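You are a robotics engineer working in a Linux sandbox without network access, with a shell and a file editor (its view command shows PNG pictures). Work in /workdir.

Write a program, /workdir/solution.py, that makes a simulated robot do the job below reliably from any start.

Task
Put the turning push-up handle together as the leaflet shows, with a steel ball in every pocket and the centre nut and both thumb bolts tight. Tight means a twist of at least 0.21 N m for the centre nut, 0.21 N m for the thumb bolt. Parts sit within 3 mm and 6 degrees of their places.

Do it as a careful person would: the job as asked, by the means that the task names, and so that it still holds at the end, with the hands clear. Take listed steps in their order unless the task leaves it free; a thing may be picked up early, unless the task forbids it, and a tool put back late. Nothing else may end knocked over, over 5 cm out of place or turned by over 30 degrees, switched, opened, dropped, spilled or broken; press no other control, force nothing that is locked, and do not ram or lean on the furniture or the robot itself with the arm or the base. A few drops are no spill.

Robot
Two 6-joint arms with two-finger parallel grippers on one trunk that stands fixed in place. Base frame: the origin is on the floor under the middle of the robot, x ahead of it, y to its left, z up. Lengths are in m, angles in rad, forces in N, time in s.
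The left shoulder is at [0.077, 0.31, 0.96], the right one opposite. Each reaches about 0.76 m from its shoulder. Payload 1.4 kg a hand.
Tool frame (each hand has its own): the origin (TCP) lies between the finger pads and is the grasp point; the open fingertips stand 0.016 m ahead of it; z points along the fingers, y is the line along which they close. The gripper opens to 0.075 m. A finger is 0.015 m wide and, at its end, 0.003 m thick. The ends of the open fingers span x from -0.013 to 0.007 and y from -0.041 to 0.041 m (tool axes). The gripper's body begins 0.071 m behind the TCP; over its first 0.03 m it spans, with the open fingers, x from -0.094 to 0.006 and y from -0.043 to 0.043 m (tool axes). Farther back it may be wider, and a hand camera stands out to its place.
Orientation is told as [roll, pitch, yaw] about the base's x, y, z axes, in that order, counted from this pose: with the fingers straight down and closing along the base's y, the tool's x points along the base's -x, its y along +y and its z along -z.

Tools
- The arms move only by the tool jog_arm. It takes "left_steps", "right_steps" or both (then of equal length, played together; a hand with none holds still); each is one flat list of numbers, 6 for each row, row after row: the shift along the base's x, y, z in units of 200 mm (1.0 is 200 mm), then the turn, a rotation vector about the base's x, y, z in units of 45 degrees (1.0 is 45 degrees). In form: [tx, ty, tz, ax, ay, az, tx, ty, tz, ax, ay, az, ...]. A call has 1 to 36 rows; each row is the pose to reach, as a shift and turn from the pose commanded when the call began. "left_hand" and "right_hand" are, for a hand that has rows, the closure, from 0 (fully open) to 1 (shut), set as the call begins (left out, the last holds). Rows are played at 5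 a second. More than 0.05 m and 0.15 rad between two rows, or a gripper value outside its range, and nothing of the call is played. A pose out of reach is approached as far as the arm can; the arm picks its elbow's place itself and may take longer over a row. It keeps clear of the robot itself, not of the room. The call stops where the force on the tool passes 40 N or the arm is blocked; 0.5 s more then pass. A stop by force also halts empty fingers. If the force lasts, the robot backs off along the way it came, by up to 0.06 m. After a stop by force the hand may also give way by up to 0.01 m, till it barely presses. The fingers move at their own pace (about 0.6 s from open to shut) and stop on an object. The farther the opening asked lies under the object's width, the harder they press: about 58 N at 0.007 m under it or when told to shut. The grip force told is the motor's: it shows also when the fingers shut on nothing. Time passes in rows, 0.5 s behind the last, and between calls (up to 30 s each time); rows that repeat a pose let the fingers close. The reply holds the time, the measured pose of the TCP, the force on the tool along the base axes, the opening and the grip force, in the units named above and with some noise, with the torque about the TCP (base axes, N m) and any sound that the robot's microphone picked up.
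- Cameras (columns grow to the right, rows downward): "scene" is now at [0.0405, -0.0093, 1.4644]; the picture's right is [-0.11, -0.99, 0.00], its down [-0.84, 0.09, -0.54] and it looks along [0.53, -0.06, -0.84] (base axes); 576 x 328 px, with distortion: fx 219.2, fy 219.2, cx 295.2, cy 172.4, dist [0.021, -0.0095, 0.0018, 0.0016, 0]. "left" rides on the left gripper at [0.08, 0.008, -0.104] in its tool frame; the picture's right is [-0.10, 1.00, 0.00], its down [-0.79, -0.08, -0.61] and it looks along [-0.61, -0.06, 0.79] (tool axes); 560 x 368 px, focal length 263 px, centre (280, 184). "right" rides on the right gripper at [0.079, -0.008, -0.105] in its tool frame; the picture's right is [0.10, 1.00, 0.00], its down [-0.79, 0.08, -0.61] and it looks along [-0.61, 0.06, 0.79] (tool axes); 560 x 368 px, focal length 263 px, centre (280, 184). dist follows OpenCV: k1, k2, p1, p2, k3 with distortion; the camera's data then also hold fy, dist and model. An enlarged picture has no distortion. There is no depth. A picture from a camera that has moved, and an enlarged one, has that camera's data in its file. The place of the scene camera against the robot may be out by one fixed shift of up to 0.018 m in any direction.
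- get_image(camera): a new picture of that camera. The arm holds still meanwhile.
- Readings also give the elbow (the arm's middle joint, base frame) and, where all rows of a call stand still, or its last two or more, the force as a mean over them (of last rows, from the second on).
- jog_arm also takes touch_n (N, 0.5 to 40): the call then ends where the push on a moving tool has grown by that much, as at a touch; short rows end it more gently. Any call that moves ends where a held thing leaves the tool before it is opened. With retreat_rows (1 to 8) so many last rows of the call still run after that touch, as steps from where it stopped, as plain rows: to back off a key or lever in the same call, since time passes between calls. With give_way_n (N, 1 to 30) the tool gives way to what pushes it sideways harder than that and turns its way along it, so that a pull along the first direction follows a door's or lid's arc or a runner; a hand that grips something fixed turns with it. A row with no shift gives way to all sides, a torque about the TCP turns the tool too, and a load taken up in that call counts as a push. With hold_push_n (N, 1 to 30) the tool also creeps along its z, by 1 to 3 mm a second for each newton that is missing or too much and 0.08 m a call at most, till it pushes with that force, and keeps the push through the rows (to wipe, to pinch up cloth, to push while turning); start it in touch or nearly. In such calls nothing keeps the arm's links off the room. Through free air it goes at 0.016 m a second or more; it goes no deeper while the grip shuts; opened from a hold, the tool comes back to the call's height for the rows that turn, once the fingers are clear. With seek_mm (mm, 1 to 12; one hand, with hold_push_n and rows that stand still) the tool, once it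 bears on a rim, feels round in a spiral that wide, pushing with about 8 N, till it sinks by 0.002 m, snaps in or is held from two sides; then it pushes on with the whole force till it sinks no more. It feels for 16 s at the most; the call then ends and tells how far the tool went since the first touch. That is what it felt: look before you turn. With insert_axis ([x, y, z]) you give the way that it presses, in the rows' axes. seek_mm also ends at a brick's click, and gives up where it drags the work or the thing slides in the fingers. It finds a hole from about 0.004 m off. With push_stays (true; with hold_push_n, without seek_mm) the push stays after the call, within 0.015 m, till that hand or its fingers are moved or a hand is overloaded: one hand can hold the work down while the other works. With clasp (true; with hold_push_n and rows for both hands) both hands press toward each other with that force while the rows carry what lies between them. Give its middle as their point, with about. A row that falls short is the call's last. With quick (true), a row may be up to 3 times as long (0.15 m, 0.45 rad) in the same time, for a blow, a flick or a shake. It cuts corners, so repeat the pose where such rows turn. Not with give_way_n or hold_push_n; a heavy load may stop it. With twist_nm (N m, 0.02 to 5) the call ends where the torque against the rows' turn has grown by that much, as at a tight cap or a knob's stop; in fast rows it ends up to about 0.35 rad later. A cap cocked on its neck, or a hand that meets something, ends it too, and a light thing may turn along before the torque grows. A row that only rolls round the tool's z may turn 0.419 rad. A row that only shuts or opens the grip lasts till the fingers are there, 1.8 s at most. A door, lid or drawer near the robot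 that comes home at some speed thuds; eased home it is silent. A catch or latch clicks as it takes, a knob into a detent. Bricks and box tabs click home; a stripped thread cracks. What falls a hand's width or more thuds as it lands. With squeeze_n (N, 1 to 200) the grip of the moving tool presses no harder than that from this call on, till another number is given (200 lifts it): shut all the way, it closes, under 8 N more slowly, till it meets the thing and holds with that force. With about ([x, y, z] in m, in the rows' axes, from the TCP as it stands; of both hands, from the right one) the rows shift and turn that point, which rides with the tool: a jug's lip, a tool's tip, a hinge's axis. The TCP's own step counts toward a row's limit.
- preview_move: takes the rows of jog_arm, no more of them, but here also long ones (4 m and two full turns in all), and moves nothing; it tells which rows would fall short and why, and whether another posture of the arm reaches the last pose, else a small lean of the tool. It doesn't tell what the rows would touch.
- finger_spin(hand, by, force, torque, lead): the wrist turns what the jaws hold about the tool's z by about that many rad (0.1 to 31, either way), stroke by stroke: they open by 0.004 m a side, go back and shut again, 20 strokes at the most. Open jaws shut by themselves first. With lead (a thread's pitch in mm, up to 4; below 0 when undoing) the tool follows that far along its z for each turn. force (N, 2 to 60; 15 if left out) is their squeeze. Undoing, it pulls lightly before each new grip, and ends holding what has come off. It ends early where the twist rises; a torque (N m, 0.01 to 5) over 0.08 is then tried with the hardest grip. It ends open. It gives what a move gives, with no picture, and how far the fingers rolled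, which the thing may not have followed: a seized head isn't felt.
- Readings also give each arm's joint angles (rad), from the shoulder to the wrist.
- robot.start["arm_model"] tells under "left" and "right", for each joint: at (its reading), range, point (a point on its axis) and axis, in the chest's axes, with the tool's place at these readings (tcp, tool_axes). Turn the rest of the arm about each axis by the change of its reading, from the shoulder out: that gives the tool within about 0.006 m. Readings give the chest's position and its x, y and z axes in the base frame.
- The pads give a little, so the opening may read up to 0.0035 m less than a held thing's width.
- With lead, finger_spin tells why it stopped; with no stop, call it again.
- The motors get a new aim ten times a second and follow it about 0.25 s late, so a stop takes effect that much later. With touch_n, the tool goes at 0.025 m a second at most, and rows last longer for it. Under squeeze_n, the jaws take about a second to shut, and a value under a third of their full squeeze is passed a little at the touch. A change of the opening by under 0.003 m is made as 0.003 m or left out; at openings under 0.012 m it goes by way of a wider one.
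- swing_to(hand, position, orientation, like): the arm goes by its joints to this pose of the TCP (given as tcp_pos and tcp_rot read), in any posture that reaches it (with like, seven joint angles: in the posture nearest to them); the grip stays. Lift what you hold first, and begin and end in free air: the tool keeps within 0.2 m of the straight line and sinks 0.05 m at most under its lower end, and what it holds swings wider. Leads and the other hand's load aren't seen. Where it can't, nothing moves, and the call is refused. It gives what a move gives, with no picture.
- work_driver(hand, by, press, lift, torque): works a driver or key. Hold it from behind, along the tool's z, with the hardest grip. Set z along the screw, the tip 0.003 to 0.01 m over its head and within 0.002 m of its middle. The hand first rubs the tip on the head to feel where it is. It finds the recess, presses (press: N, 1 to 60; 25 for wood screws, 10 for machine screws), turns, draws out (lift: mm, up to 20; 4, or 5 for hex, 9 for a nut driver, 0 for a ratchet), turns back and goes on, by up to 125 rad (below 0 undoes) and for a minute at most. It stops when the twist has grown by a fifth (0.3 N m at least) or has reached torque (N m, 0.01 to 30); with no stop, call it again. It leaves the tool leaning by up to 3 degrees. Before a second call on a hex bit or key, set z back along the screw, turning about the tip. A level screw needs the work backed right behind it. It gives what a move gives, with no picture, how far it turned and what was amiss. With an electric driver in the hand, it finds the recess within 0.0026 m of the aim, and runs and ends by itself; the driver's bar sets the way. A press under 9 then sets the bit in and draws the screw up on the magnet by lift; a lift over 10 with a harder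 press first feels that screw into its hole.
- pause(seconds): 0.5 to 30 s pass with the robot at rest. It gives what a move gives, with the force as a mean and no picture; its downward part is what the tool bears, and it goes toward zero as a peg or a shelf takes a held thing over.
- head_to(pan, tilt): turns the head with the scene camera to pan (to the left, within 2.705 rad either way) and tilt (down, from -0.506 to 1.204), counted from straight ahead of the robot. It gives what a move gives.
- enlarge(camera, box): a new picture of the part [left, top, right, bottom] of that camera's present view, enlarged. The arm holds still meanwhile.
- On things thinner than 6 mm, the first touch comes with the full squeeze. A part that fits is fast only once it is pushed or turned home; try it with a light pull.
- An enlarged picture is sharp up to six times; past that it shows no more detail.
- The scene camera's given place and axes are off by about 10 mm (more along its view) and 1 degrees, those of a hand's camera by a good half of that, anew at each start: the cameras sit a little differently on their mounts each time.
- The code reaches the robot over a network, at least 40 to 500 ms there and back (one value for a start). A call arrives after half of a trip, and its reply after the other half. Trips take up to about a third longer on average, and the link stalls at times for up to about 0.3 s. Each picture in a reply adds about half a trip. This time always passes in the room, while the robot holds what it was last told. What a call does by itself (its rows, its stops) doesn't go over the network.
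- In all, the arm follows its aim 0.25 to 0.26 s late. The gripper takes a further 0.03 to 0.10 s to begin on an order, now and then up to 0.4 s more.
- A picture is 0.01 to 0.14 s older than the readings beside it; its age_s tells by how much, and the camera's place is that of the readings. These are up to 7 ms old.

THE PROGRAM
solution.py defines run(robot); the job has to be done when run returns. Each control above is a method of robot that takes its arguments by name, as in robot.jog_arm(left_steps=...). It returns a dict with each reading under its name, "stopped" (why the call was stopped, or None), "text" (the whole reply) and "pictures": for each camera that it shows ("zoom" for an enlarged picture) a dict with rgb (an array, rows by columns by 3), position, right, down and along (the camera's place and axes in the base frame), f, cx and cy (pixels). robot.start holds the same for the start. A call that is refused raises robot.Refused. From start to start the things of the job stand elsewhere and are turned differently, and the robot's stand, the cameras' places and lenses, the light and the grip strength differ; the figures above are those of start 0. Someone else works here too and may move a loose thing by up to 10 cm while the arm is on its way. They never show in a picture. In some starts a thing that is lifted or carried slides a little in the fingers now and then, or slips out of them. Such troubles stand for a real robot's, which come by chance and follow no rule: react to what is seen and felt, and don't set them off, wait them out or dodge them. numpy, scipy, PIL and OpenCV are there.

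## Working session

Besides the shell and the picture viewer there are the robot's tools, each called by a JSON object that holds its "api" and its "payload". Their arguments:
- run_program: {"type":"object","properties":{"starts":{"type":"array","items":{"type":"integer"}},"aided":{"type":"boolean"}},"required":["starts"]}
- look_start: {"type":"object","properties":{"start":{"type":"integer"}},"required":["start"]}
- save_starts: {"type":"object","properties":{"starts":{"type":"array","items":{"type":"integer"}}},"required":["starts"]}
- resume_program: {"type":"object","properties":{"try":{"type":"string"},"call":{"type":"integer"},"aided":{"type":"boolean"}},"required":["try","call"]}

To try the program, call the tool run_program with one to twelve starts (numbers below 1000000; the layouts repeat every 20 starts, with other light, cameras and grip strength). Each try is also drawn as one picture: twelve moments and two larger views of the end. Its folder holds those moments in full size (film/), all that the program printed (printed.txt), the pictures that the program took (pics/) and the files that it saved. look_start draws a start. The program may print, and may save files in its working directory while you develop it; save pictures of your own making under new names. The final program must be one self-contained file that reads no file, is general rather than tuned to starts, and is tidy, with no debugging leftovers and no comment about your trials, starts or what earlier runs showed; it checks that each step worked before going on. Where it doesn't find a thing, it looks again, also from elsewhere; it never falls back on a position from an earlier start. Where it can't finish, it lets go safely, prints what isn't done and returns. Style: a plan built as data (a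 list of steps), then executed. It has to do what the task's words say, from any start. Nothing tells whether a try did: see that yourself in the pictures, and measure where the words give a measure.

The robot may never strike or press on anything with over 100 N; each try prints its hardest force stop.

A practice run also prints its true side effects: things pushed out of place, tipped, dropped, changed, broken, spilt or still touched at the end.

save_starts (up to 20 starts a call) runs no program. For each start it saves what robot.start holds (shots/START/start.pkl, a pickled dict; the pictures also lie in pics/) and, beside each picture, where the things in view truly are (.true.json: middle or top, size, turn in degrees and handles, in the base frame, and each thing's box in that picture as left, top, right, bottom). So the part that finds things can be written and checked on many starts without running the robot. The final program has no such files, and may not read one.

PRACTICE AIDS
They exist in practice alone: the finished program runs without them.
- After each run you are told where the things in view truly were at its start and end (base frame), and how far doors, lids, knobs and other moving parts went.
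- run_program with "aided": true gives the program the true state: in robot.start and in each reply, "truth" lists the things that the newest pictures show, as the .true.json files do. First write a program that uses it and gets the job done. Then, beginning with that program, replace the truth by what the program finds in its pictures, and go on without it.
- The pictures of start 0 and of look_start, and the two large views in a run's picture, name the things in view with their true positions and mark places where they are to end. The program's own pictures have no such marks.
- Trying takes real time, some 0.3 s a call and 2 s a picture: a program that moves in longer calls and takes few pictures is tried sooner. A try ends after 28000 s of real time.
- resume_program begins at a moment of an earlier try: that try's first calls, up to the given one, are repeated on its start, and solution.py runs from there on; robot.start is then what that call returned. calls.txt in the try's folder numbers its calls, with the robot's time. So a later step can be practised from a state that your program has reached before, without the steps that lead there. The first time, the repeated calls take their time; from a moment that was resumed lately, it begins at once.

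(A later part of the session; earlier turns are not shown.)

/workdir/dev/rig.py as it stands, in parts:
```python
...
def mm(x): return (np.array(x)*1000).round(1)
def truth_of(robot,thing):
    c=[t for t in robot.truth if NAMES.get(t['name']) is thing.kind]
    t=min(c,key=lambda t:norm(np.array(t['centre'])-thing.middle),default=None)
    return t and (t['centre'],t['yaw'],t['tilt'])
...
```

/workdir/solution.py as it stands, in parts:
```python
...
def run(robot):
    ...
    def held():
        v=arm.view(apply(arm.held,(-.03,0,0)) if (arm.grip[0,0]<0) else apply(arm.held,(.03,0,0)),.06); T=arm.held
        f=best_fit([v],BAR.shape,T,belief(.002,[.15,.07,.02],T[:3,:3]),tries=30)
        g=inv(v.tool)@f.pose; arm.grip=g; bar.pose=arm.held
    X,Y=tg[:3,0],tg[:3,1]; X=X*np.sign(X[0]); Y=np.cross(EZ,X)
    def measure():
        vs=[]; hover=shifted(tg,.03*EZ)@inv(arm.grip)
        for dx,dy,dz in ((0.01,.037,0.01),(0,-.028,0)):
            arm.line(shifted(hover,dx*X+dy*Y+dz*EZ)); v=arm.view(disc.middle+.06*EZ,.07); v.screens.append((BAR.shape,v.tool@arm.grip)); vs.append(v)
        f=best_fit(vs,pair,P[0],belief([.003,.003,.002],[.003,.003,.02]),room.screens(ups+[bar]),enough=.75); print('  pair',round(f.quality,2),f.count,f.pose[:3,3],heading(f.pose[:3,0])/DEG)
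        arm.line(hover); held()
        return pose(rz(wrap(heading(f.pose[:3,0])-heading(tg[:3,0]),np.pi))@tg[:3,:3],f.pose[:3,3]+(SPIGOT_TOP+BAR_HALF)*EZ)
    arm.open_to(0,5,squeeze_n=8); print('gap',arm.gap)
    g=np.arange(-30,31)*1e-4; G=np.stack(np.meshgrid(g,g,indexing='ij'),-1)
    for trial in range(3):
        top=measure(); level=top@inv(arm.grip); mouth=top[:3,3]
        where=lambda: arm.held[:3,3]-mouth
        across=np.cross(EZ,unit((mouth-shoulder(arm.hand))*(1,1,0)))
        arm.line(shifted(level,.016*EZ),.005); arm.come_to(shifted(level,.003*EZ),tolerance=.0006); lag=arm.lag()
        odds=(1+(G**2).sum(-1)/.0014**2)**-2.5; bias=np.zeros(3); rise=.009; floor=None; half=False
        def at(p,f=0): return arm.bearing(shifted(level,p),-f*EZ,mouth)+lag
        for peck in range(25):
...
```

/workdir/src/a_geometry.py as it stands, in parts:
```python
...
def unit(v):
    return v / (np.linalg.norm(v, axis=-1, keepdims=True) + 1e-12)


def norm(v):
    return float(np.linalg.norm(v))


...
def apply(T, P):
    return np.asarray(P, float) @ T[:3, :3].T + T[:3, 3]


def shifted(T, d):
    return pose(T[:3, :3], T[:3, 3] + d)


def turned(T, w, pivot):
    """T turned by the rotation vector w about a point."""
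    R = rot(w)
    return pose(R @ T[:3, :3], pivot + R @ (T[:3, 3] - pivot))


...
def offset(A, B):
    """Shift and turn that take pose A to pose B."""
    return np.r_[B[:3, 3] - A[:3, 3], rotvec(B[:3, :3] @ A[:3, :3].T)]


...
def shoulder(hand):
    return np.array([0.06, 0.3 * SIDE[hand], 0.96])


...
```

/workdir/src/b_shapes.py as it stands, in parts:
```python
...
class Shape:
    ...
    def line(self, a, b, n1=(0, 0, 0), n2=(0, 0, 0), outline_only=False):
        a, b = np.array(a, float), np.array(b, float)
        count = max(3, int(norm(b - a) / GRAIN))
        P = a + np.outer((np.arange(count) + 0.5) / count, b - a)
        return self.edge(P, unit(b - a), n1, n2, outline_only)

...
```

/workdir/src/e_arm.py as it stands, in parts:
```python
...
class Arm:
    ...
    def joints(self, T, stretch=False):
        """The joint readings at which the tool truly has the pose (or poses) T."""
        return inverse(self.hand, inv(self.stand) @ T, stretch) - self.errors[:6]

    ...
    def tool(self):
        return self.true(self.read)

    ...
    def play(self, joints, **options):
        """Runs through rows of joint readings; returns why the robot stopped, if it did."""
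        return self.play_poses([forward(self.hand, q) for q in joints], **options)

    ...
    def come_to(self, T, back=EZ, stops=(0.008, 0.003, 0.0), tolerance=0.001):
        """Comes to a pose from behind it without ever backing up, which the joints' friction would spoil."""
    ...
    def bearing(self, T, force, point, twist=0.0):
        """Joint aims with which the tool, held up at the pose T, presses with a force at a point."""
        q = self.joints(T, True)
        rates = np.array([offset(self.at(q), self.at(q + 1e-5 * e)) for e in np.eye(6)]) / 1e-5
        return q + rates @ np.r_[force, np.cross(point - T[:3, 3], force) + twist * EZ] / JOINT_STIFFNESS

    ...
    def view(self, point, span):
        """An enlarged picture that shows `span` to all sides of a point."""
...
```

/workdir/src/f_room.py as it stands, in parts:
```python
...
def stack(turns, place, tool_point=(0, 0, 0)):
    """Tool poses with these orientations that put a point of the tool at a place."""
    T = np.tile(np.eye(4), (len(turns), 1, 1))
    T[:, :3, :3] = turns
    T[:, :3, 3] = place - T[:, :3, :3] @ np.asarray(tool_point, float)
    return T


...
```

{"api": "resume_program", "payload": {"try": "026_start10", "call": 507, "aided": true}}

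```text
start 10: the program ran to its end; ended at 1195 s after 208 calls; force stops 0; side effects: push grip is still touched; picture: runs/033_start10/film.png
truly, at the start (base frame, m): handle base middle [0.48, -0.025, 0.767], turned -90.0 degrees; steel ball middle [0.29, 0.172, 0.748], turned 173.0 degrees; steel ball middle [0.336, 0.04, 0.748], turned 17.0 degrees; steel ball middle [0.391, 0.312, 0.748], turned 170.0 degrees; steel ball middle [0.477, 0.204, 0.748], turned -116.0 degrees; steel ball middle [0.346, 0.172, 0.756], turned -14.0 degrees; steel ball middle [0.305, -0.012, 0.748], turned 50.0 degrees; bronze bush middle [0.494, 0.101, 0.753], turned -49.0 degrees; turning disc middle [0.377, -0.262, 0.753], turned 4.0 degrees; grip bar middle [0.653, -0.262, 0.756], turned 82.0 degrees; upright middle [0.344, 0.285, 0.77], turned -175.0 degrees; upright middle [0.48, 0.252, 0.77], turned 96.0 degrees; centre nut middle [0.332, -0.107, 0.748], turned 3.0 degrees; thumb bolt middle [0.607, -0.155, 0.749], turned 20.0 degrees; thumb bolt middle [0.552, -0.341, 0.749], turned -86.0 degrees; leaflet middle [0.654, 0.115, 0.882], turned -90.0 degrees
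truly, at the end (base frame, m): handle base middle [0.484, -0.022, 0.767], turned -92.0 degrees; turning disc middle [0.484, -0.021, 0.781], turned 32.0 degrees; grip bar middle [0.482, -0.023, 0.871], turned 32.0 degrees; upright middle [0.531, 0.008, 0.815], turned 151.0 degrees; upright middle [0.438, -0.05, 0.815], turned 132.0 degrees; centre nut middle [0.484, -0.022, 0.786], turned 36.0 degrees; thumb bolt middle [0.607, -0.155, 0.749], turned 20.0 degrees; thumb bolt middle [0.552, -0.341, 0.749], turned -86.0 degrees; leaflet middle [0.654, 0.115, 0.882], turned -90.0 degrees; pencil middle [0.37, 0.7, 0.964], turned -100.0 degrees
0.7839] 31.529711904551817
2 0 want [0. 0.] got [-0.4 -0.3 -2.5] yaw -0.04 up None ([0.484, -0.022, 0.851], 31.0, 3) [0, 0]
2 1 want [-0.2 -0.8] got [ 0.6 -0.6 -2.5] yaw -0.05 up 6.5 ([0.485, -0.023, 0.851], 31.0, 3) [0, 0]
2 2 want [-1.  -0.3] got [ 0.3  0.5 -2.5] yaw 0.1 up 0.8 ([0.485, -0.022, 0.851], 31.0, 3) [0, 0]
2 3 want [-1.  -0.6] got [-0.9 -0.2 -2.6] yaw 0.08 up 1.7 ([0.484, -0.023, 0.851], 31.0, 3) [0, 0]
2 4 want [-0.4 -1. ] got [-0.7 -0.7 -2.6] yaw 0.12 up 1.9 ([0.484, -0.023, 0.851], 31.0, 3) [0, 0]
2 5 want [-0.6  0.6] got [-0.7  0.2 -2.6] yaw 0.03 up 1.3 ([0.484, -0.023, 0.851], 31.0, 3) [0, 0]
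2 6 want [-0.1 -1.1] got [-0.6 -0.9 -2.6] yaw 0.03 up 3.9 ([0.484, -0.023, 0.851], 31.0, 3) [0, 0]
2 7 want [ 0.1 -1.1] got [ 0.6 -0.8 -2.4] yaw -0.02 up 4.0 ([0.485, -0.023, 0.851], 31.0, 3) [1, 0]
2 8 want [-0.5  0.8] got [ 0.1  0.1 -2.4] yaw 0.12 up 0.8 ([0.485, -0.023, 0.851], 31.0, 3) [1, 0]
2 9 want [-1.6 -0.5] got [-1.1 -0.8 -2.4] yaw -0.0 up 1.5 ([0.484, -0.024, 0.851], 31.0, 3) [0, 1]
2 10 want [-0.8  0.8] got [-1.8  0.2 -2.6] yaw 0.08 up 5.0 ([0.483, -0.023, 0.851], 31.0, 3) [0, 1]
2 11 want [-0.6  0.9] got [-0.7  1.5 -3. ] yaw 0.2 up 2.6 ([0.484, -0.023, 0.851], 31.0, 3) [0, 0]
2 12 want [-0.1 -1.4] got [-0.2 -1.  -2.7] yaw 0.01 up 3.7 ([0.484, -0.023, 0.851], 31.0, 3) [0, 0]
2 13 want [-0.7  0.8] got [-0.6 -0.  -2.7] yaw 0.05 up 1.7 ([0.484, -0.023, 0.851], 31.0, 3) [0, 0]
2 14 want [-0.7  0.8] got [-0.8  0.6 -2.8] yaw 0.05 up 1.4 ([0.484, -0.023, 0.851], 31.0, 3) [0, 0]
2 15 want [-0.4 -1.8] got [ 0.4 -0.8 -0.4] yaw 0.02 up 5.8 ([0.485, -0.023, 0.854], 31.0, 0) [0, 0]
2 16 want [-0.6 -1.7] got [ 0.1 -2.  -0.1] yaw 0.06 up 1.1 ([0.485, -0.023, 0.854], 31.0, 0) [0, 0]
2 17 want [-1.8 -0.9] got [-1.7 -0.8 -0.3] yaw 0.03 up 1.8 ([0.483, -0.024, 0.854], 31.0, 0) [0, 0]
2 18 want [-0.9 -1.7] got [-0.8 -1.6 -0.6] yaw 0.07 up 3.2 ([0.485, -0.024, 0.854], 31.0, 0) [0, 0]
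2 19 want [0.1 1. ] got [-0.6  0.6 -0.4] yaw 0.13 up 2.1 ([0.484, -0.023, 0.854], 31.0, 0) [1, 1]
2 20 want [1.1 0.2] got [ 0.6  0.3 -0.3] yaw 0.18 up 3.1 ([0.485, -0.022, 0.854], 31.0, 0) [1, 0]
2 21 want [0.2 1.2] got [2.1 1.6 0.1] yaw -0.01 up 0.9 ([0.485, -0.02, 0.854], 31.0, 0) [2, 3]
2 22 want [0.2 1.2] got [-0.6  1.2 -2.7] yaw 0.14 up 1.5 ([0.483, -0.022, 0.851], 32.0, 3) [0, 0]
2 23 want [0.3 1.2] got [-0.5  1.8 -3.1] yaw 0.13 up 5.2 ([0.483, -0.022, 0.851], 32.0, 3) [0, 0]
2 24 want [0.4 1.2] got [ 0.1  1.  -3.1] yaw 0.07 up 2.9 ([0.484, -0.021, 0.851], 32.0, 3) [0, 1]
```

```bash
cd /workdir; head -30 runs/033_start10/printed.txt
```

```text
gap 0.032
  pair 0.75 226 [ 0.4855 -0.0204  0.7839] 30.82782129364165
0 0 want [0. 0.] got [0.5 0.3 0.4] yaw -0.04 up None ([0.485, -0.022, 0.854], 31.0, 1) [0, 0]
0 1 want [-0.2 -0.2] got [-0.2 -0.1  0.2] yaw -0.03 up 1.5 ([0.485, -0.022, 0.854], 31.0, 1) [0, 0]
0 2 want [ 0.3 -0.7] got [ 0.5 -1.8  0.3] yaw -0.13 up 3.0 ([0.486, -0.022, 0.854], 31.0, 1) [0, 0]
0 3 want [ 0.3 -0.6] got [ 0.9 -0.8 -0.1] yaw -0.07 up 4.3 ([0.486, -0.022, 0.854], 31.0, 0) [0, 0]
0 4 want [-0.5  0.5] got [0.2 0.7 0.2] yaw -0.04 up 2.3 ([0.485, -0.022, 0.854], 31.0, 0) [0, 0]
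0 5 want [-0.2 -0.7] got [-0.1 -0.2  0.1] yaw -0.15 up 1.3 ([0.485, -0.022, 0.854], 31.0, 1) [0, 0]
0 6 want [-0.8  0.4] got [-0.8 -0.2  0.3] yaw -0.19 up 1.8 ([0.484, -0.022, 0.854], 30.0, 1) [0, 0]
0 7 want [-0.7  0.8] got [-1.2  0.2  0.3] yaw -0.13 up 3.1 ([0.484, -0.022, 0.854], 31.0, 1) [0, 0]
0 8 want [-0.1 -0.9] got [-0.5 -0.6 -2.4] yaw -0.09 up 2.9 ([0.484, -0.022, 0.851], 31.0, 3) [0, 0]
0 9 want [-0.  -0.2] got [-0.4  0.4 -2.4] yaw -0.01 up 3.1 ([0.485, -0.022, 0.851], 30.0, 3) [0, 0]
0 10 want [-0.3 -1.2] got [-0.4  0.4 -2.7] yaw -0.09 up 4.3 ([0.485, -0.022, 0.851], 30.0, 3) [0, 0]
0 11 want [-0.4 -1.3] got [ 0.2 -1.6 -2.6] yaw -0.2 up 1.9 ([0.486, -0.023, 0.851], 30.0, 3) [0, 0]
0 12 want [-1.  -0.9] got [-1.  -1.2 -2.9] yaw -0.11 up 2.7 ([0.485, -0.024, 0.851], 30.0, 3) [0, 1]
0 13 want [ 0.3 -0.5] got [-0.3 -0.7 -2.2] yaw 0.03 up 4.2 ([0.485, -0.023, 0.851], 30.0, 3) [0, 0]
0 14 want [-1.2 -0.3] got [ 0.1 -0.5 -2.6] yaw 0.02 up 1.0 ([0.485, -0.022, 0.851], 30.0, 3) [0, 0]
0 15 want [-1.2 -0.3] got [-0.8 -0.7 -2.6] yaw 0.02 up 1.6 ([0.485, -0.023, 0.851], 30.0, 3) [0, 0]
0 16 want [-1.3 -0.1] got [-1.1  0.1 -2.7] yaw 0.01 up 1.4 ([0.484, -0.023, 0.851], 30.0, 3) [0, 1]
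0 17 want [-1.7 -0.6] got [-1.1 -0.5 -2.7] yaw -0.07 up 2.2 ([0.484, -0.023, 0.851], 30.0, 3) [0, 1]
0 18 want [ 0.7 -0.7] got [-0.9 -1.  -2.9] yaw -0.09 up 9.7 ([0.484, -0.023, 0.851], 30.0, 3) [0, 0]
0 19 want [ 0.7 -0.7] got [-0.3 -0.7 -2.5] yaw -0.05 up 1.1 ([0.485, -0.023, 0.851], 30.0, 3) [0, 0]
0 20 want [ 0.8 -0.6] got [ 0.4 -2.7 -2.8] yaw -0.05 up 1.8 ([0.486, -0.023, 0.851], 30.0, 3) [0, 0]
0 21 want [ 0.8 -0.6] got [ 1.  -0.1 -2.6] yaw -0.03 up 3.5 ([0.486, -0.022, 0.851], 30.0, 3) [0, 0]
0 22 want [-0.6 -1.9] got [ 0.7 -0.6 -2.8] yaw -0.04 up 0.6 ([0.486, -0.022, 0.851], 30.0, 3) [0, 0]
0 23 want [-0.6 -1.9] got [-0.4 -1.6 -3. ] yaw -0.04 up 0.9 ([0.485, -0.023, 0.851], 30.0, 3) [0, 0]
0 24 want [-1.9 -0.7] got [-1.1 -0.5 -2.9] yaw 0.07 up 1.2 ([0.484, -0.023, 0.851], 30.0, 3) [0, 1]
  pair 0.7 218 [ 0.4865 -0.0197  0.783 ] 31.822779938418424
1 0 want [0. 0.] got [-2.6  1.  -4.2] yaw 0.22 up None ([0.484, -0.022, 0.848], 32.0, 0) [0, 1]
1 1 want [-2.   0.7] got [-1.2  0.3 -4.7] yaw 0.23 up 4.1 ([0.485, -0.022, 0.848], 32.0, 0) [0, 0]
```

```bash
cd /workdir; cat > src/i_feel.py <<'E'
# ---------------------------------------------------------------- finding a hole by touch

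PECK_DEPTH = 0.0065
PECK_GRID = np.stack(np.meshgrid(*[np.arange(-32, 33) * 1e-4] * 2, indexing="ij"), -1)


def pecks(arm, level, point, lag, pivot=None, count=20):
    """Sets the held part down lightly again and again, each time where it is likeliest to go in, and yields how
    far it sank. At the tool pose `level` the part just touches at `point`; it is swung about `pivot`, if given."""
    inward = unit((shoulder(arm.hand) - point) * (1, 1, 0))
    rider = apply(inv(level), point)
    give = (level - arm.at(arm.bearing(level, -EZ, point)))[2, 3]

    def aim(shift, force=0.0):
        T = shifted(level, shift)
        if pivot is not None:
            side = unit(np.cross(EZ, point - pivot))
            T = turned(shifted(T, -(shift @ side) * side), shift @ side / norm(point - pivot) * EZ, pivot)
        return arm.bearing(T, -force * EZ, point) + lag

    odds = (1 + (PECK_GRID ** 2).sum(-1) / 0.0016 ** 2) ** -2.5
    bias, rise, landed = np.zeros(3), 0.008, None
    for _ in range(count):
        wanted = np.r_[PECK_GRID.reshape(-1, 2)[ndimage.gaussian_filter(odds, 4).argmax()], 0]
        if landed is not None or pivot is not None:
            start, top = arm.tool[2, 3], wanted + bias + rise * EZ
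            arm.play([aim(wanted + bias)] + [aim(top + 0.003 * np.cross(EZ, inward))] * 2 + [aim(top)])
            rise = np.clip(rise + 0.6 * (0.0028 - arm.tool[2, 3] + start), 0.003, 0.018)
        arm.play([aim(wanted + bias + height * EZ) for height in (0.003, 0.0015, 0)]
                 + [aim(wanted + bias, share * PECK_DEPTH / give) for share in (0.25, 0.5, 0.75, 1, 1)])
        landed = apply(arm.tool, rider) - point
        yield -landed[2]
        bias[:2] = np.clip(bias + 0.6 * (wanted - landed), -0.004, 0.004)[:2]
        odds *= 1 - 0.9 * np.exp(-(((PECK_GRID - landed[:2]) ** 2).sum(-1) / 0.00055 ** 2) ** 2)
E
python3 - <<'E'
s=open('/workdir/solution.py').read()
s=s[:s.index("    g=np.arange(-30,31)")]+'''    for trial,yaw in enumerate((0,1,-1,0,.6,-.6)):
        top=measure(); top=turned(top,yaw*DEG*EZ,top[:3,3]); level=top@inv(arm.grip); mouth=top[:3,3]
        arm.line(shifted(level,.016*EZ),.005); arm.come_to(shifted(level,.003*EZ),tolerance=.0006); lag=arm.lag()
        def log(l,d): arm.view(bar.middle,.06); print(trial,l,mm(np.array([X,Y,EZ])@(arm.held[:3,3]-mouth)),'yaw',round(offset(level,arm.tool)[5]/DEG,2),mm(d),truth_of(robot,bar),[t['tilt'] for t in robot.truth if t['name']=='upright'])
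        for d in pecks(arm,level,mouth,lag):
            log('a',d)
            if d>.0012:
                held(); print('  slope',arm.held[2,0]/DEG)
                if abs(arm.held[2,0])>1.8*DEG or d>.0035: break
        if abs(arm.held[2,0])>1.8*DEG:
            low,high=sorted((apply(arm.held,(s*SOCKET_X,0,0)) for s in (1,-1)),key=lambda p:p[2])
            for d in pecks(arm,arm.tool,high,lag,low):
                log('b',d)
                if d>.0018: break
        arm.play([arm.joints(shifted(level,h*EZ))+lag for h in np.linspace(-.003,.025,14)]); held()
'''
open('/workdir/solution.py','w').write(s)
E
```

```text
(no output)
```

{"api": "resume_program", "payload": {"try": "026_start10", "call": 507, "aided": true}}

```text
start 10: the program ran to its end; ended at 1463 s after 413 calls; force stops 0; side effects: push grip is still touched; picture: runs/034_start10/film.png
truly, at the start (base frame, m): handle base middle [0.48, -0.025, 0.767], turned -90.0 degrees; steel ball middle [0.29, 0.172, 0.748], turned 173.0 degrees; steel ball middle [0.336, 0.04, 0.748], turned 17.0 degrees; steel ball middle [0.391, 0.312, 0.748], turned 170.0 degrees; steel ball middle [0.477, 0.204, 0.748], turned -116.0 degrees; steel ball middle [0.346, 0.172, 0.756], turned -14.0 degrees; steel ball middle [0.305, -0.012, 0.748], turned 50.0 degrees; bronze bush middle [0.494, 0.101, 0.753], turned -49.0 degrees; turning disc middle [0.377, -0.262, 0.753], turned 4.0 degrees; grip bar middle [0.653, -0.262, 0.756], turned 82.0 degrees; upright middle [0.344, 0.285, 0.77], turned -175.0 degrees; upright middle [0.48, 0.252, 0.77], turned 96.0 degrees; centre nut middle [0.332, -0.107, 0.748], turned 3.0 degrees; thumb bolt middle [0.607, -0.155, 0.749], turned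 20.0 degrees; thumb bolt middle [0.552, -0.341, 0.749], turned -86.0 degrees; leaflet middle [0.654, 0.115, 0.882], turned -90.0 degrees
truly, at the end (base frame, m): handle base middle [0.483, -0.022, 0.767], turned -92.0 degrees; turning disc middle [0.484, -0.021, 0.781], turned 32.0 degrees; grip bar middle [0.481, -0.021, 0.87], turned 31.0 degrees; upright middle [0.53, 0.008, 0.815], turned 168.0 degrees; upright middle [0.437, -0.049, 0.815], turned 134.0 degrees; centre nut middle [0.483, -0.022, 0.786], turned 36.0 degrees; thumb bolt middle [0.607, -0.155, 0.749], turned 20.0 degrees; thumb bolt middle [0.552, -0.341, 0.749], turned -86.0 degrees; leaflet middle [0.654, 0.115, 0.882], turned -90.0 degrees; pencil middle [0.37, 0.7, 0.964], turned -100.0 degrees
6 -2.6] yaw 0.35 0.1 ([0.482, -0.022, 0.851], 32.0, 3) [0, 0]
4 b [-2.1  0.4 -2.4] yaw -0.19 0.3 ([0.483, -0.022, 0.851], 32.0, 3) [0, 0]
4 b [-2.5  1.  -2.6] yaw -0.35 0.2 ([0.482, -0.022, 0.851], 32.0, 3) [0, 0]
4 b [-3.7  0.6 -2.4] yaw 0.32 -0.1 ([0.481, -0.022, 0.852], 32.0, 3) [1, 1]
4 b [-2.8  0.3 -2.4] yaw 0.51 0.0 ([0.483, -0.022, 0.852], 33.0, 3) [1, 0]
4 b [-2.3  0.1 -2.4] yaw 0.55 0.2 ([0.483, -0.022, 0.851], 33.0, 3) [0, 2]
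4 b [-3.7  0.4 -2.5] yaw 0.33 0.1 ([0.482, -0.023, 0.852], 32.0, 3) [2, 0]
4 b [-3.8  1.1 -2.2] yaw -0.36 -0.1 ([0.481, -0.022, 0.852], 32.0, 3) [2, 1]
4 b [-3.5  0.3 -2.5] yaw -0.06 -0.7 ([0.481, -0.022, 0.852], 32.0, 3) [2, 0]
4 b [-3.   1.  -2.5] yaw -0.31 0.1 ([0.481, -0.021, 0.852], 32.0, 3) [1, 0]
4 b [-3.4  0.7 -2.6] yaw 0.17 -0.0 ([0.482, -0.022, 0.852], 32.0, 3) [1, 1]
4 b [-5.3  0.3 -2.1] yaw 0.36 -0.5 ([0.48, -0.024, 0.852], 32.0, 3) [4, 0]
4 b [-3.  -0.4 -2.4] yaw 1.06 -0.1 ([0.483, -0.023, 0.852], 33.0, 3) [1, 0]
4 b [-2.4 -0.4 -2.9] yaw 0.96 -0.2 ([0.483, -0.022, 0.851], 33.0, 3) [0, 0]
  pair 0.72 233 [ 0.486  -0.0198  0.7834] 31.53609822641141
5 a [-0.2  0.4  0.7] yaw 0.22 -1.3 ([0.486, -0.021, 0.854], 31.0, 0) [0, 0]
5 a [-2.7  0.  -1.4] yaw 0.51 1.0 ([0.483, -0.021, 0.852], 31.0, 3) [1, 0]
5 a [-2.7  0.2 -1.8] yaw 0.55 1.3 ([0.484, -0.022, 0.851], 31.0, 3) [0, 0]
  slope 2.5392641897036556
5 b [-4.5  1.3 -2.3] yaw 0.73 0.3 ([0.482, -0.023, 0.851], 31.0, 3) [0, 2]
5 b [-4.4  1.4 -2.3] yaw 0.34 0.4 ([0.482, -0.022, 0.851], 31.0, 3) [0, 1]
5 b [-3.8  1.6 -2.3] yaw -0.15 0.4 ([0.482, -0.022, 0.851], 30.0, 3) [0, 1]
5 b [-3.4  0.2 -2.2] yaw -0.48 0.1 ([0.483, -0.022, 0.851], 30.0, 3) [0, 0]
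5 b [-3.1  1.  -2.2] yaw -0.09 0.6 ([0.483, -0.022, 0.851], 30.0, 3) [0, 0]
5 b [-3.5  1.6 -2.1] yaw -0.22 0.5 ([0.483, -0.022, 0.851], 30.0, 3) [0, 0]
5 b [-4.   1.2 -2.3] yaw -0.45 0.4 ([0.482, -0.022, 0.851], 30.0, 3) [0, 1]
5 b [-0.2  0.5  0.4] yaw -0.46 -3.0 ([0.485, -0.02, 0.854], 30.0, 0) [0, 1]
5 b [-1.1  1.2  0.6] yaw -0.37 -3.2 ([0.484, -0.02, 0.854], 31.0, 0) [1, 0]
5 b [-1.7  0.2  0.2] yaw -0.72 -3.3 ([0.484, -0.021, 0.854], 30.0, 0) [0, 1]
5 b [-4.5  1.3 -1.9] yaw -0.2 -0.2 ([0.481, -0.022, 0.852], 31.0, 3) [1, 0]
5 b [-3.3  0.9 -2.2] yaw -0.44 0.4 ([0.482, -0.021, 0.851], 31.0, 3) [0, 0]
5 b [-3.8  1.3 -2.2] yaw -0.29 0.3 ([0.482, -0.022, 0.851], 31.0, 3) [0, 0]
5 b [-1.9  0.9 -2.2] yaw -0.36 0.2 ([0.484, -0.021, 0.851], 31.0, 3) [1, 1]
5 b [-3.5  1.5 -4.7] yaw -0.53 3.2 ([0.482, -0.021, 0.849], 31.0, 1) [0, 1]
```

```bash
cd /workdir; head -n -18 runs/034_start10/printed.txt | cut -c1-110 | head -70
```

```text
gap 0.032
  pair 0.75 226 [ 0.4855 -0.0204  0.7839] 30.82782129364165
0 a [-0.5 -0.1 -2.5] yaw 0.14 2.0 ([0.484, -0.021, 0.851], 31.0, 3) [0, 0]
  slope 3.1125933948488043
0 b [-1.7  0.2 -5.6] yaw 0.21 2.9 ([0.483, -0.021, 0.848], 31.0, 0) [0, 0]
  pair 0.74 220 [ 0.4856 -0.0199  0.7835] 30.98328452352095
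1 a [-0.2  0.2  0.5] yaw 0.07 -0.9 ([0.485, -0.021, 0.854], 32.0, 0) [0, 0]
1 a [ 0.4 -0.5  0.6] yaw 0.1 -0.7 ([0.486, -0.021, 0.854], 32.0, 0) [0, 0]
1 a [-2.2 -0.7 -1.9] yaw -0.07 1.3 ([0.484, -0.023, 0.851], 32.0, 3) [0, 1]
  slope -2.998017335285222
1 b [-1.3 -1.1 -1.8] yaw 0.09 0.1 ([0.485, -0.022, 0.851], 32.0, 3) [0, 1]
1 b [-1.2 -1.  -1.7] yaw 0.07 0.0 ([0.485, -0.022, 0.851], 32.0, 3) [1, 0]
1 b [-2.2 -0.9 -1.9] yaw -0.08 0.4 ([0.484, -0.023, 0.851], 32.0, 3) [0, 0]
1 b [-2.7 -0.5 -1.6] yaw 0.34 0.0 ([0.483, -0.023, 0.851], 32.0, 3) [0, 0]
1 b [-3.1 -1.  -1.9] yaw 0.17 0.4 ([0.483, -0.023, 0.852], 32.0, 3) [1, 0]
1 b [-3.3 -1.  -1.8] yaw -0.24 0.2 ([0.483, -0.023, 0.852], 32.0, 3) [1, 0]
1 b [-3.5 -1.6 -1.9] yaw 0.4 0.3 ([0.483, -0.023, 0.852], 32.0, 3) [1, 0]
1 b [-3.2 -0.2 -1.9] yaw -0.65 0.0 ([0.483, -0.023, 0.852], 31.0, 3) [1, 0]
1 b [-2.  -1.2 -1.7] yaw 0.32 0.5 ([0.484, -0.023, 0.852], 32.0, 3) [0, 2]
1 b [-3.4 -0.6 -2. ] yaw 0.35 0.8 ([0.483, -0.023, 0.852], 32.0, 3) [1, 1]
1 b [-4.1 -0.8 -1.8] yaw 0.43 0.5 ([0.482, -0.024, 0.852], 33.0, 3) [2, 1]
1 b [-4.3 -0.2 -1.7] yaw -0.41 0.2 ([0.482, -0.024, 0.852], 32.0, 3) [2, 0]
1 b [-3.9 -0.5 -1.9] yaw 0.01 -0.2 ([0.482, -0.023, 0.852], 32.0, 3) [2, 1]
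1 b [-3.1 -0.6 -1.7] yaw -0.37 0.0 ([0.483, -0.023, 0.852], 32.0, 3) [1, 0]
1 b [-2.4 -0.3 -2.1] yaw -0.47 0.4 ([0.484, -0.023, 0.851], 32.0, 3) [0, 0]
1 b [-2.4 -1.3 -2. ] yaw 0.82 0.7 ([0.484, -0.023, 0.852], 33.0, 3) [0, 2]
1 b [-3.7 -1.2 -2. ] yaw 0.74 0.6 ([0.483, -0.023, 0.852], 33.0, 3) [1, 0]
1 b [-2.8 -0.4 -2.4] yaw -0.06 0.5 ([0.484, -0.023, 0.851], 32.0, 3) [0, 0]
1 b [-2.7 -0.1 -2.4] yaw -0.02 0.5 ([0.483, -0.023, 0.851], 32.0, 3) [0, 0]
1 b [-2.2 -1.2 -1.8] yaw -0.18 0.1 ([0.484, -0.023, 0.851], 32.0, 3) [1, 0]
  pair 0.7 237 [ 0.4851 -0.0205  0.7844] 31.12763704044469
2 a [-1.5  0.1 -2.8] yaw 0.06 2.5 ([0.483, -0.022, 0.852], 30.0, 3) [0, 0]
  slope 2.66328180577807
2 b [-2.   0.5 -3. ] yaw 0.21 -0.0 ([0.483, -0.022, 0.851], 30.0, 3) [0, 0]
2 b [-2.3  0.2 -3.2] yaw -0.15 0.2 ([0.483, -0.022, 0.851], 30.0, 3) [0, 1]
2 b [-2.2  0.9 -3.1] yaw -0.35 -0.0 ([0.483, -0.022, 0.851], 29.0, 3) [0, 1]
2 b [-2.1 -0.2 -2.9] yaw -0.67 0.3 ([0.483, -0.023, 0.851], 29.0, 3) [0, 0]
2 b [-1.8 -0.6 -2.9] yaw -0.82 0.2 ([0.483, -0.022, 0.851], 29.0, 3) [0, 0]
2 b [-2.5  0.7 -3. ] yaw -0.3 0.4 ([0.482, -0.022, 0.851], 30.0, 3) [0, 1]
2 b [-1.5  0.8 -3.2] yaw -0.12 0.4 ([0.483, -0.022, 0.851], 30.0, 3) [0, 0]
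2 b [-1.9  0.2 -2.8] yaw -0.44 0.2 ([0.483, -0.022, 0.851], 29.0, 3) [0, 0]
2 b [-3.2  0.5 -2.8] yaw -0.29 0.7 ([0.482, -0.023, 0.851], 30.0, 3) [0, 2]
2 b [-1.6  0.3 -3.3] yaw 0.17 0.6 ([0.483, -0.022, 0.851], 30.0, 3) [0, 0]
2 b [-1.5  0.5 -3.5] yaw 0.32 0.7 ([0.483, -0.021, 0.851], 30.0, 3) [0, 0]
2 b [-2.3  0.6 -3.2] yaw -0.43 0.4 ([0.483, -0.022, 0.851], 30.0, 3) [0, 1]
2 b [-1.5  0.3 -3.2] yaw -0.26 0.7 ([0.483, -0.022, 0.851], 30.0, 3) [0, 0]
2 b [-2.8 -0.2 -3.2] yaw -0.85 0.5 ([0.482, -0.023, 0.851], 29.0, 3) [0, 1]
2 b [-3.2  1.1 -3.2] yaw 0.12 0.6 ([0.482, -0.023, 0.851], 30.0, 3) [0, 1]
2 b [-0.8 -0.2 -3.1] yaw -0.4 0.5 ([0.484, -0.021, 0.851], 30.0, 3) [0, 0]
2 b [-0.2  0.2 -3.1] yaw 0.01 0.6 ([0.484, -0.021, 0.851], 30.0, 3) [0, 0]
2 b [-3.1  0.5 -3.5] yaw 0.03 1.2 ([0.482, -0.023, 0.851], 30.0, 3) [0, 1]
2 b [-2.8  1.3 -3.6] yaw 0.72 1.1 ([0.482, -0.022, 0.851], 31.0, 3) [0, 1]
2 b [-2.8  0.  -3.6] yaw -0.6 0.9 ([0.482, -0.023, 0.851], 29.0, 3) [0, 1]
  pair 0.73 223 [ 0.4847 -0.0206  0.7842] 30.85471764282402
3 a [ 0.1 -0.2  0.1] yaw 0.04 -0.5 ([0.485, -0.022, 0.854], 31.0, 0) [0, 0]
3 a [-1.8  0.2 -0.2] yaw 0.1 -0.1 ([0.483, -0.022, 0.854], 31.0, 0) [0, 0]
3 a [-2.5 -0.8 -0.1] yaw 0.03 -0.2 ([0.483, -0.023, 0.854], 31.0, 0) [0, 0]
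3 a [-1.8  0.7 -0.1] yaw 0.15 -0.6 ([0.483, -0.023, 0.854], 31.0, 0) [0, 0]
3 a [-1.3  0.5 -0.2] yaw 0.21 -0.1 ([0.483, -0.022, 0.854], 31.0, 0) [0, 0]
3 a [-1.6 -0.2 -2.4] yaw 0.29 2.2 ([0.483, -0.023, 0.852], 31.0, 3) [0, 1]
  slope -2.780182606802322
3 b [-2.2 -0.1 -2.5] yaw 0.52 0.4 ([0.483, -0.023, 0.852], 32.0, 3) [1, 0]
3 b [-3.4 -0.7 -2.2] yaw 0.94 0.1 ([0.482, -0.024, 0.852], 32.0, 3) [2, 0]
3 b [-2.5  0.  -2.6] yaw 0.76 0.4 ([0.483, -0.023, 0.852], 32.0, 3) [1, 0]
3 b [-1.7  0.2 -2.8] yaw 1.06 0.6 ([0.483, -0.022, 0.851], 32.0, 3) [0, 0]
3 b [-1.7  0.3 -2.8] yaw 0.47 0.8 ([0.483, -0.022, 0.851], 32.0, 3) [0, 0]
3 b [-2.5 -0.4 -2.6] yaw 0.69 0.4 ([0.483, -0.024, 0.852], 32.0, 3) [1, 0]
3 b [-2.9  0.1 -2.6] yaw 0.45 0.3 ([0.482, -0.023, 0.852], 31.0, 3) [2, 1]
3 b [-2.9 -0.3 -2.6] yaw 1.26 0.3 ([0.482, -0.023, 0.852], 32.0, 3) [2, 0]
3 b [-1.5 -0.1 -2.7] yaw 1.3 0.6 ([0.483, -0.022, 0.851], 32.0, 3) [0, 0]
```

```bash
cd /workdir; cat > src/i_feel.py <<'E'
# ---------------------------------------------------------------- finding a hole by touch

PECK_DEPTH = 0.006
PECK_GRID = np.stack(np.meshgrid(*[np.arange(-32, 33) * 1e-4] * 2, indexing="ij"), -1)


class Feeler:
    """Brings a held part into a close fit. At the tool pose `level` it just touches at `point`."""

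    def __init__(self, arm, level, point):
        self.arm, self.level, self.point = arm, level, point
        arm.line(shifted(level, 0.016 * EZ), 0.005)
        arm.come_to(shifted(level, 0.003 * EZ), tolerance=0.0007)
        self.lag, self.bias, self.rise, self.touching = arm.lag(), np.zeros(3), 0.009, False
        give = apply(arm.at(arm.bearing(level, -EZ, point)) @ inv(level), point) - point
        self.stiffness, self.slant = -1 / give[2], give / -give[2] * (1, 1, 0)

    def aim(self, shift, force=0.0, pivot=None):
        T = shifted(self.level, shift + self.bias)
        if pivot is not None:
            side = unit(np.cross(EZ, self.point - pivot))
            T = turned(shifted(T, -(shift @ side) * side), shift @ side / norm(self.point - pivot) * EZ, pivot)
        return self.arm.bearing(T, -force * EZ, self.point) + self.lag

    def landing(self):
        """Where the part came down, and how far it has sunk."""
        shift = apply(self.arm.tool @ inv(self.level), self.point) - self.point
        return shift + min(shift[2], 0) * self.slant

    def pecks(self, count, pivot=None):
        """Sets the part down lightly again and again, each time where it is likeliest to go in, and yields how far
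        it sank. With a pivot, the part is swung about that."""
        arm, odds = self.arm, (1 + (PECK_GRID ** 2).sum(-1) / 0.0016 ** 2) ** -2.5
        aside = 0.003 * unit(np.cross(EZ, shoulder(arm.hand) - self.point))
        for _ in range(count):
            wanted = np.r_[PECK_GRID.reshape(-1, 2)[ndimage.gaussian_filter(odds, 4).argmax()], 0]
            if self.touching:
                start, top = arm.tool[2, 3], wanted + self.rise * EZ
                arm.play([self.aim(wanted, 0, pivot)] + [self.aim(top + aside)] * 2 + [self.aim(top, 0, pivot)])
                self.rise = np.clip(self.rise + 0.5 * (0.0028 - arm.tool[2, 3] + start), 0.003, 0.018)
            arm.play([self.aim(wanted + height * EZ, 0, pivot) for height in (0.003, 0.0015, 0)]
                     + [self.aim(wanted, share * PECK_DEPTH * self.stiffness, pivot) for share in (0.3, 0.6, 1, 1)])
            self.touching, landed = True, self.landing()
            yield -landed[2]
            self.bias[:2] = np.clip(self.bias + 0.4 * (wanted - landed), -0.004, 0.004)[:2]
            odds *= 1 - 0.75 * np.exp(-(((PECK_GRID - landed[:2]) ** 2).sum(-1) / 0.00055 ** 2) ** 2)

    def go_on_from_here(self, point):
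        """Takes the present place as the new touch, for another point of the part."""
        shift = self.landing()
        self.level, self.point = shifted(self.level, shift), point
E
python3 - <<'E'
s=open('/workdir/solution.py').read()
s=s[:s.index("    for trial,yaw in")]+'''    for trial,yaw in enumerate((0,.6,-.6,0,.6,-.6,0,0)):
        top=measure(); top=turned(top,yaw*DEG*EZ,top[:3,3]); level=top@inv(arm.grip); mouth=top[:3,3]
        F=Feeler(arm,level,mouth)
        def log(l,d): print(trial,l,mm(np.array([X,Y,EZ])@F.landing()),'yaw',round(offset(level,arm.tool)[5]/DEG,2))
        def tru(): arm.view(bar.middle,.06); print('   truth',truth_of(robot,bar),[t['tilt'] for t in robot.truth if t['name']=='upright'])
        for n,d in enumerate(F.pecks(20)):
            log('a',d)
            if d>.0008:
                held(); print('  slope',arm.held[2,0]/DEG)
                if abs(arm.held[2,0])>1.8*DEG or d>.0035: break
        m=-1
        if abs(arm.held[2,0])>1.8*DEG:
            low,high=sorted((apply(arm.held,(s*SOCKET_X,0,0)) for s in (1,-1)),key=lambda p:p[2]); F.go_on_from_here(high)
            for m,d in enumerate(F.pecks(30,low)):
                log('b',d)
                if d>.0018: break
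        print('RESULT',yaw,n+1,m+1); tru()
        arm.play([arm.joints(shifted(level,h*EZ))+F.lag for h in np.linspace(-.003,.025,14)]); held()
'''
s=s.replace("squeeze_n=8","squeeze_n=6")
open('/workdir/solution.py','w').write(s)
E
```

```text
(no output)
```

{"api": "resume_program", "payload": {"try": "026_start10", "call": 507, "aided": true}}

```text
start 10: the program ran to its end; ended at 1701 s after 479 calls; force stops 0; side effects: push grip is still touched; picture: runs/035_start10/film.png
truly, at the start (base frame, m): handle base middle [0.48, -0.025, 0.767], turned -90.0 degrees; steel ball middle [0.29, 0.172, 0.748], turned 173.0 degrees; steel ball middle [0.336, 0.04, 0.748], turned 17.0 degrees; steel ball middle [0.391, 0.312, 0.748], turned 170.0 degrees; steel ball middle [0.477, 0.204, 0.748], turned -116.0 degrees; steel ball middle [0.346, 0.172, 0.756], turned -14.0 degrees; steel ball middle [0.305, -0.012, 0.748], turned 50.0 degrees; bronze bush middle [0.494, 0.101, 0.753], turned -49.0 degrees; turning disc middle [0.377, -0.262, 0.753], turned 4.0 degrees; grip bar middle [0.653, -0.262, 0.756], turned 82.0 degrees; upright middle [0.344, 0.285, 0.77], turned -175.0 degrees; upright middle [0.48, 0.252, 0.77], turned 96.0 degrees; centre nut middle [0.332, -0.107, 0.748], turned 3.0 degrees; thumb bolt middle [0.607, -0.155, 0.749], turned 20.0 degrees; thumb bolt middle [0.552, -0.341, 0.749], turned -86.0 degrees; leaflet middle [0.654, 0.115, 0.882], turned -90.0 degrees
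truly, at the end (base frame, m): handle base middle [0.484, -0.022, 0.767], turned -92.0 degrees; turning disc middle [0.484, -0.02, 0.781], turned 32.0 degrees; grip bar middle [0.485, -0.022, 0.869], turned 32.0 degrees; upright middle [0.531, 0.008, 0.815], turned 150.0 degrees; upright middle [0.439, -0.05, 0.815], turned 130.0 degrees; centre nut middle [0.484, -0.022, 0.786], turned 37.0 degrees; thumb bolt middle [0.607, -0.155, 0.749], turned 20.0 degrees; thumb bolt middle [0.552, -0.341, 0.749], turned -86.0 degrees; leaflet middle [0.654, 0.115, 0.882], turned -90.0 degrees; pencil middle [0.37, 0.7, 0.964], turned -100.0 degrees
yaw 0.35
4 b [ 0.4 -0.  -3. ] yaw -0.23
RESULT 0.6 1 24
   truth ([0.484, -0.021, 0.849], 32.0, 1) [0, 0]
  pair 0.71 220 [ 0.4867 -0.0191  0.783 ] 31.789074517301184
5 a [ 0.7  0.3 -1.2] yaw 0.01
  slope 3.0301464304425925
5 b [-0.6 -1.  -0.1] yaw -0.08
5 b [-0.9 -0.3  0.4] yaw -0.14
5 b [-0.5 -0.4 -0.2] yaw -0.22
5 b [-0.3  0.1 -0.2] yaw -0.11
5 b [ 0.  -0.2 -0.2] yaw -0.14
5 b [ 0.2  0.9 -0.3] yaw -0.09
5 b [ 1.2 -0.2 -0.4] yaw -0.15
5 b [ 0.9  0.2 -0.1] yaw -0.04
5 b [ 0.4 -0.6 -0.1] yaw -0.44
5 b [-0.2 -0.2 -0.4] yaw 0.09
5 b [-0.2  0.6 -0.2] yaw 0.29
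5 b [-0.9  0.4 -0.5] yaw 0.15
5 b [-0.  -0.3 -0.4] yaw -0.73
5 b [ 0.5 -3.  -0.9] yaw -0.84
5 b [ 0.3 -0.8 -0.7] yaw -0.89
5 b [ 0.5  1.9 -0.4] yaw 0.23
5 b [ 1.   1.1 -0.2] yaw 0.09
5 b [-0.5  1.  -0.2] yaw 0.26
5 b [ 0.6 -0.5 -0.8] yaw -0.66
5 b [ 0.1 -2.  -0.3] yaw -0.79
5 b [-0.6 -0.6 -0.1] yaw -0.26
5 b [-1.  -0.2 -0.2] yaw -0.31
5 b [ 2.1 -0.7  2.4] yaw -0.79
5 b [ 1.5 -0.6  1.9] yaw -0.76
5 b [-1.7 -0.3 -0.4] yaw -0.21
5 b [0.6 0.9 2.5] yaw -0.09
5 b [-1.8  1.3 -2.7] yaw 0.12
RESULT -0.6 1 27
   truth ([0.483, -0.022, 0.849], 31.0, 1) [1, 2]
  pair 0.73 219 [ 0.4866 -0.0193  0.7831] 31.960252012975015
6 a [ 0.8  1.  -1.7] yaw 0.03
  slope 3.061994723665819
6 b [-0.2  0.7  0.4] yaw 0.03
6 b [-0.5  0.5  0.2] yaw -0.06
6 b [0.1 0.2 0.3] yaw -0.08
6 b [-0.5 -0.   0.3] yaw -0.18
6 b [-0.2 -0.4 -0. ] yaw -0.3
6 b [ 0.8 -0.1  0.3] yaw -0.04
6 b [-0.2 -0.3  0.3] yaw -0.25
6 b [ 0.5 -0.9  0.4] yaw -0.3
6 b [0.6 0.2 0.1] yaw 0.34
6 b [-0.1  0.8 -0.1] yaw 0.48
6 b [-0.8 -0.8  0.1] yaw -0.22
6 b [ 0.5  0.3 -0.3] yaw 0.41
6 b [ 0.8  1.  -3.5] yaw 0.26
RESULT 0 1 13
   truth ([0.485, -0.021, 0.848], 32.0, 0) [0, 0]
  pair 0.71 212 [ 0.4863 -0.0193  0.783 ] 31.987699444968282
7 a [0.4 0.5 1.4] yaw -0.05
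7 a [-0.5 -0.7 -1.1] yaw 0.17
  slope -2.8001655322850105
7 b [ 0.4 -0.8 -0. ] yaw 0.22
7 b [ 0.6  0.5 -0.1] yaw -0.07
7 b [0.3 0.1 0.3] yaw 0.06
7 b [-0.5 -0.1  0.2] yaw 0.13
7 b [0.  1.  0.1] yaw -0.41
7 b [ 0.  -1.1  0.1] yaw 0.32
7 b [-0.3  0.9 -0. ] yaw -0.06
7 b [-0.5 -0.5  0.2] yaw 0.18
7 b [ 0.2 -0.1 -0. ] yaw 0.11
7 b [-0.8 -0.8 -0.1] yaw -0.2
7 b [-0.5  0.8  0.1] yaw -0.06
7 b [-0.2  0.   0.3] yaw 0.13
7 b [ 2.5 -0.2 -0.2] yaw 0.18
7 b [ 1.6 -0.1  0.1] yaw 0.18
7 b [-0.7  0.7 -0. ] yaw 0.06
7 b [-1.3 -0.4  0.4] yaw 0.17
7 b [-0.1 -0.9  0.4] yaw 0.29
7 b [ 1.2 -0.8 -0.1] yaw 0.29
7 b [ 0.5  0.1 -0. ] yaw -0.27
7 b [ 1.6  1.6 -2.4] yaw -0.56
RESULT 0 2 20
   truth ([0.485, -0.022, 0.848], 31.0, 1) [0, 0]
```

```bash
cd /workdir; grep -e RESULT -e truth -e pair -e slope runs/035_start10/printed.txt | cut -c1-110
```

```text
  pair 0.75 226 [ 0.4855 -0.0204  0.7839] 30.82408363490567
  slope -0.8043220377021861
RESULT 0 6 0
   truth ([0.482, -0.023, 0.85], 31.0, 1) [1, 2]
  pair 0.71 226 [ 0.4853 -0.02    0.7836] 30.927503660598518
  slope -3.014494962394521
RESULT 0.6 1 29
   truth ([0.483, -0.022, 0.848], 31.0, 1) [0, 0]
  pair 0.7 231 [ 0.4856 -0.0197  0.7835] 31.204781623264196
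  slope 3.0055310154736703
RESULT -0.6 1 30
   truth ([0.486, -0.023, 0.851], 30.0, 3) [0, 0]
  pair 0.68 209 [ 0.4867 -0.0196  0.783 ] 31.622134985834215
  slope 3.1853269796667147
RESULT 0 1 30
   truth ([0.487, -0.022, 0.854], 31.0, 0) [0, 0]
  pair 0.75 212 [ 0.4863 -0.0199  0.7838] 31.50501001674304
  slope 3.0855069788206886
RESULT 0.6 1 24
   truth ([0.484, -0.021, 0.849], 32.0, 1) [0, 0]
  pair 0.71 220 [ 0.4867 -0.0191  0.783 ] 31.789074517301184
  slope 3.0301464304425925
RESULT -0.6 1 27
   truth ([0.483, -0.022, 0.849], 31.0, 1) [1, 2]
  pair 0.73 219 [ 0.4866 -0.0193  0.7831] 31.960252012975015
  slope 3.061994723665819
RESULT 0 1 13
   truth ([0.485, -0.021, 0.848], 32.0, 0) [0, 0]
  pair 0.71 212 [ 0.4863 -0.0193  0.783 ] 31.987699444968282
  slope -2.8001655322850105
RESULT 0 2 20
   truth ([0.485, -0.022, 0.848], 31.0, 1) [0, 0]
```

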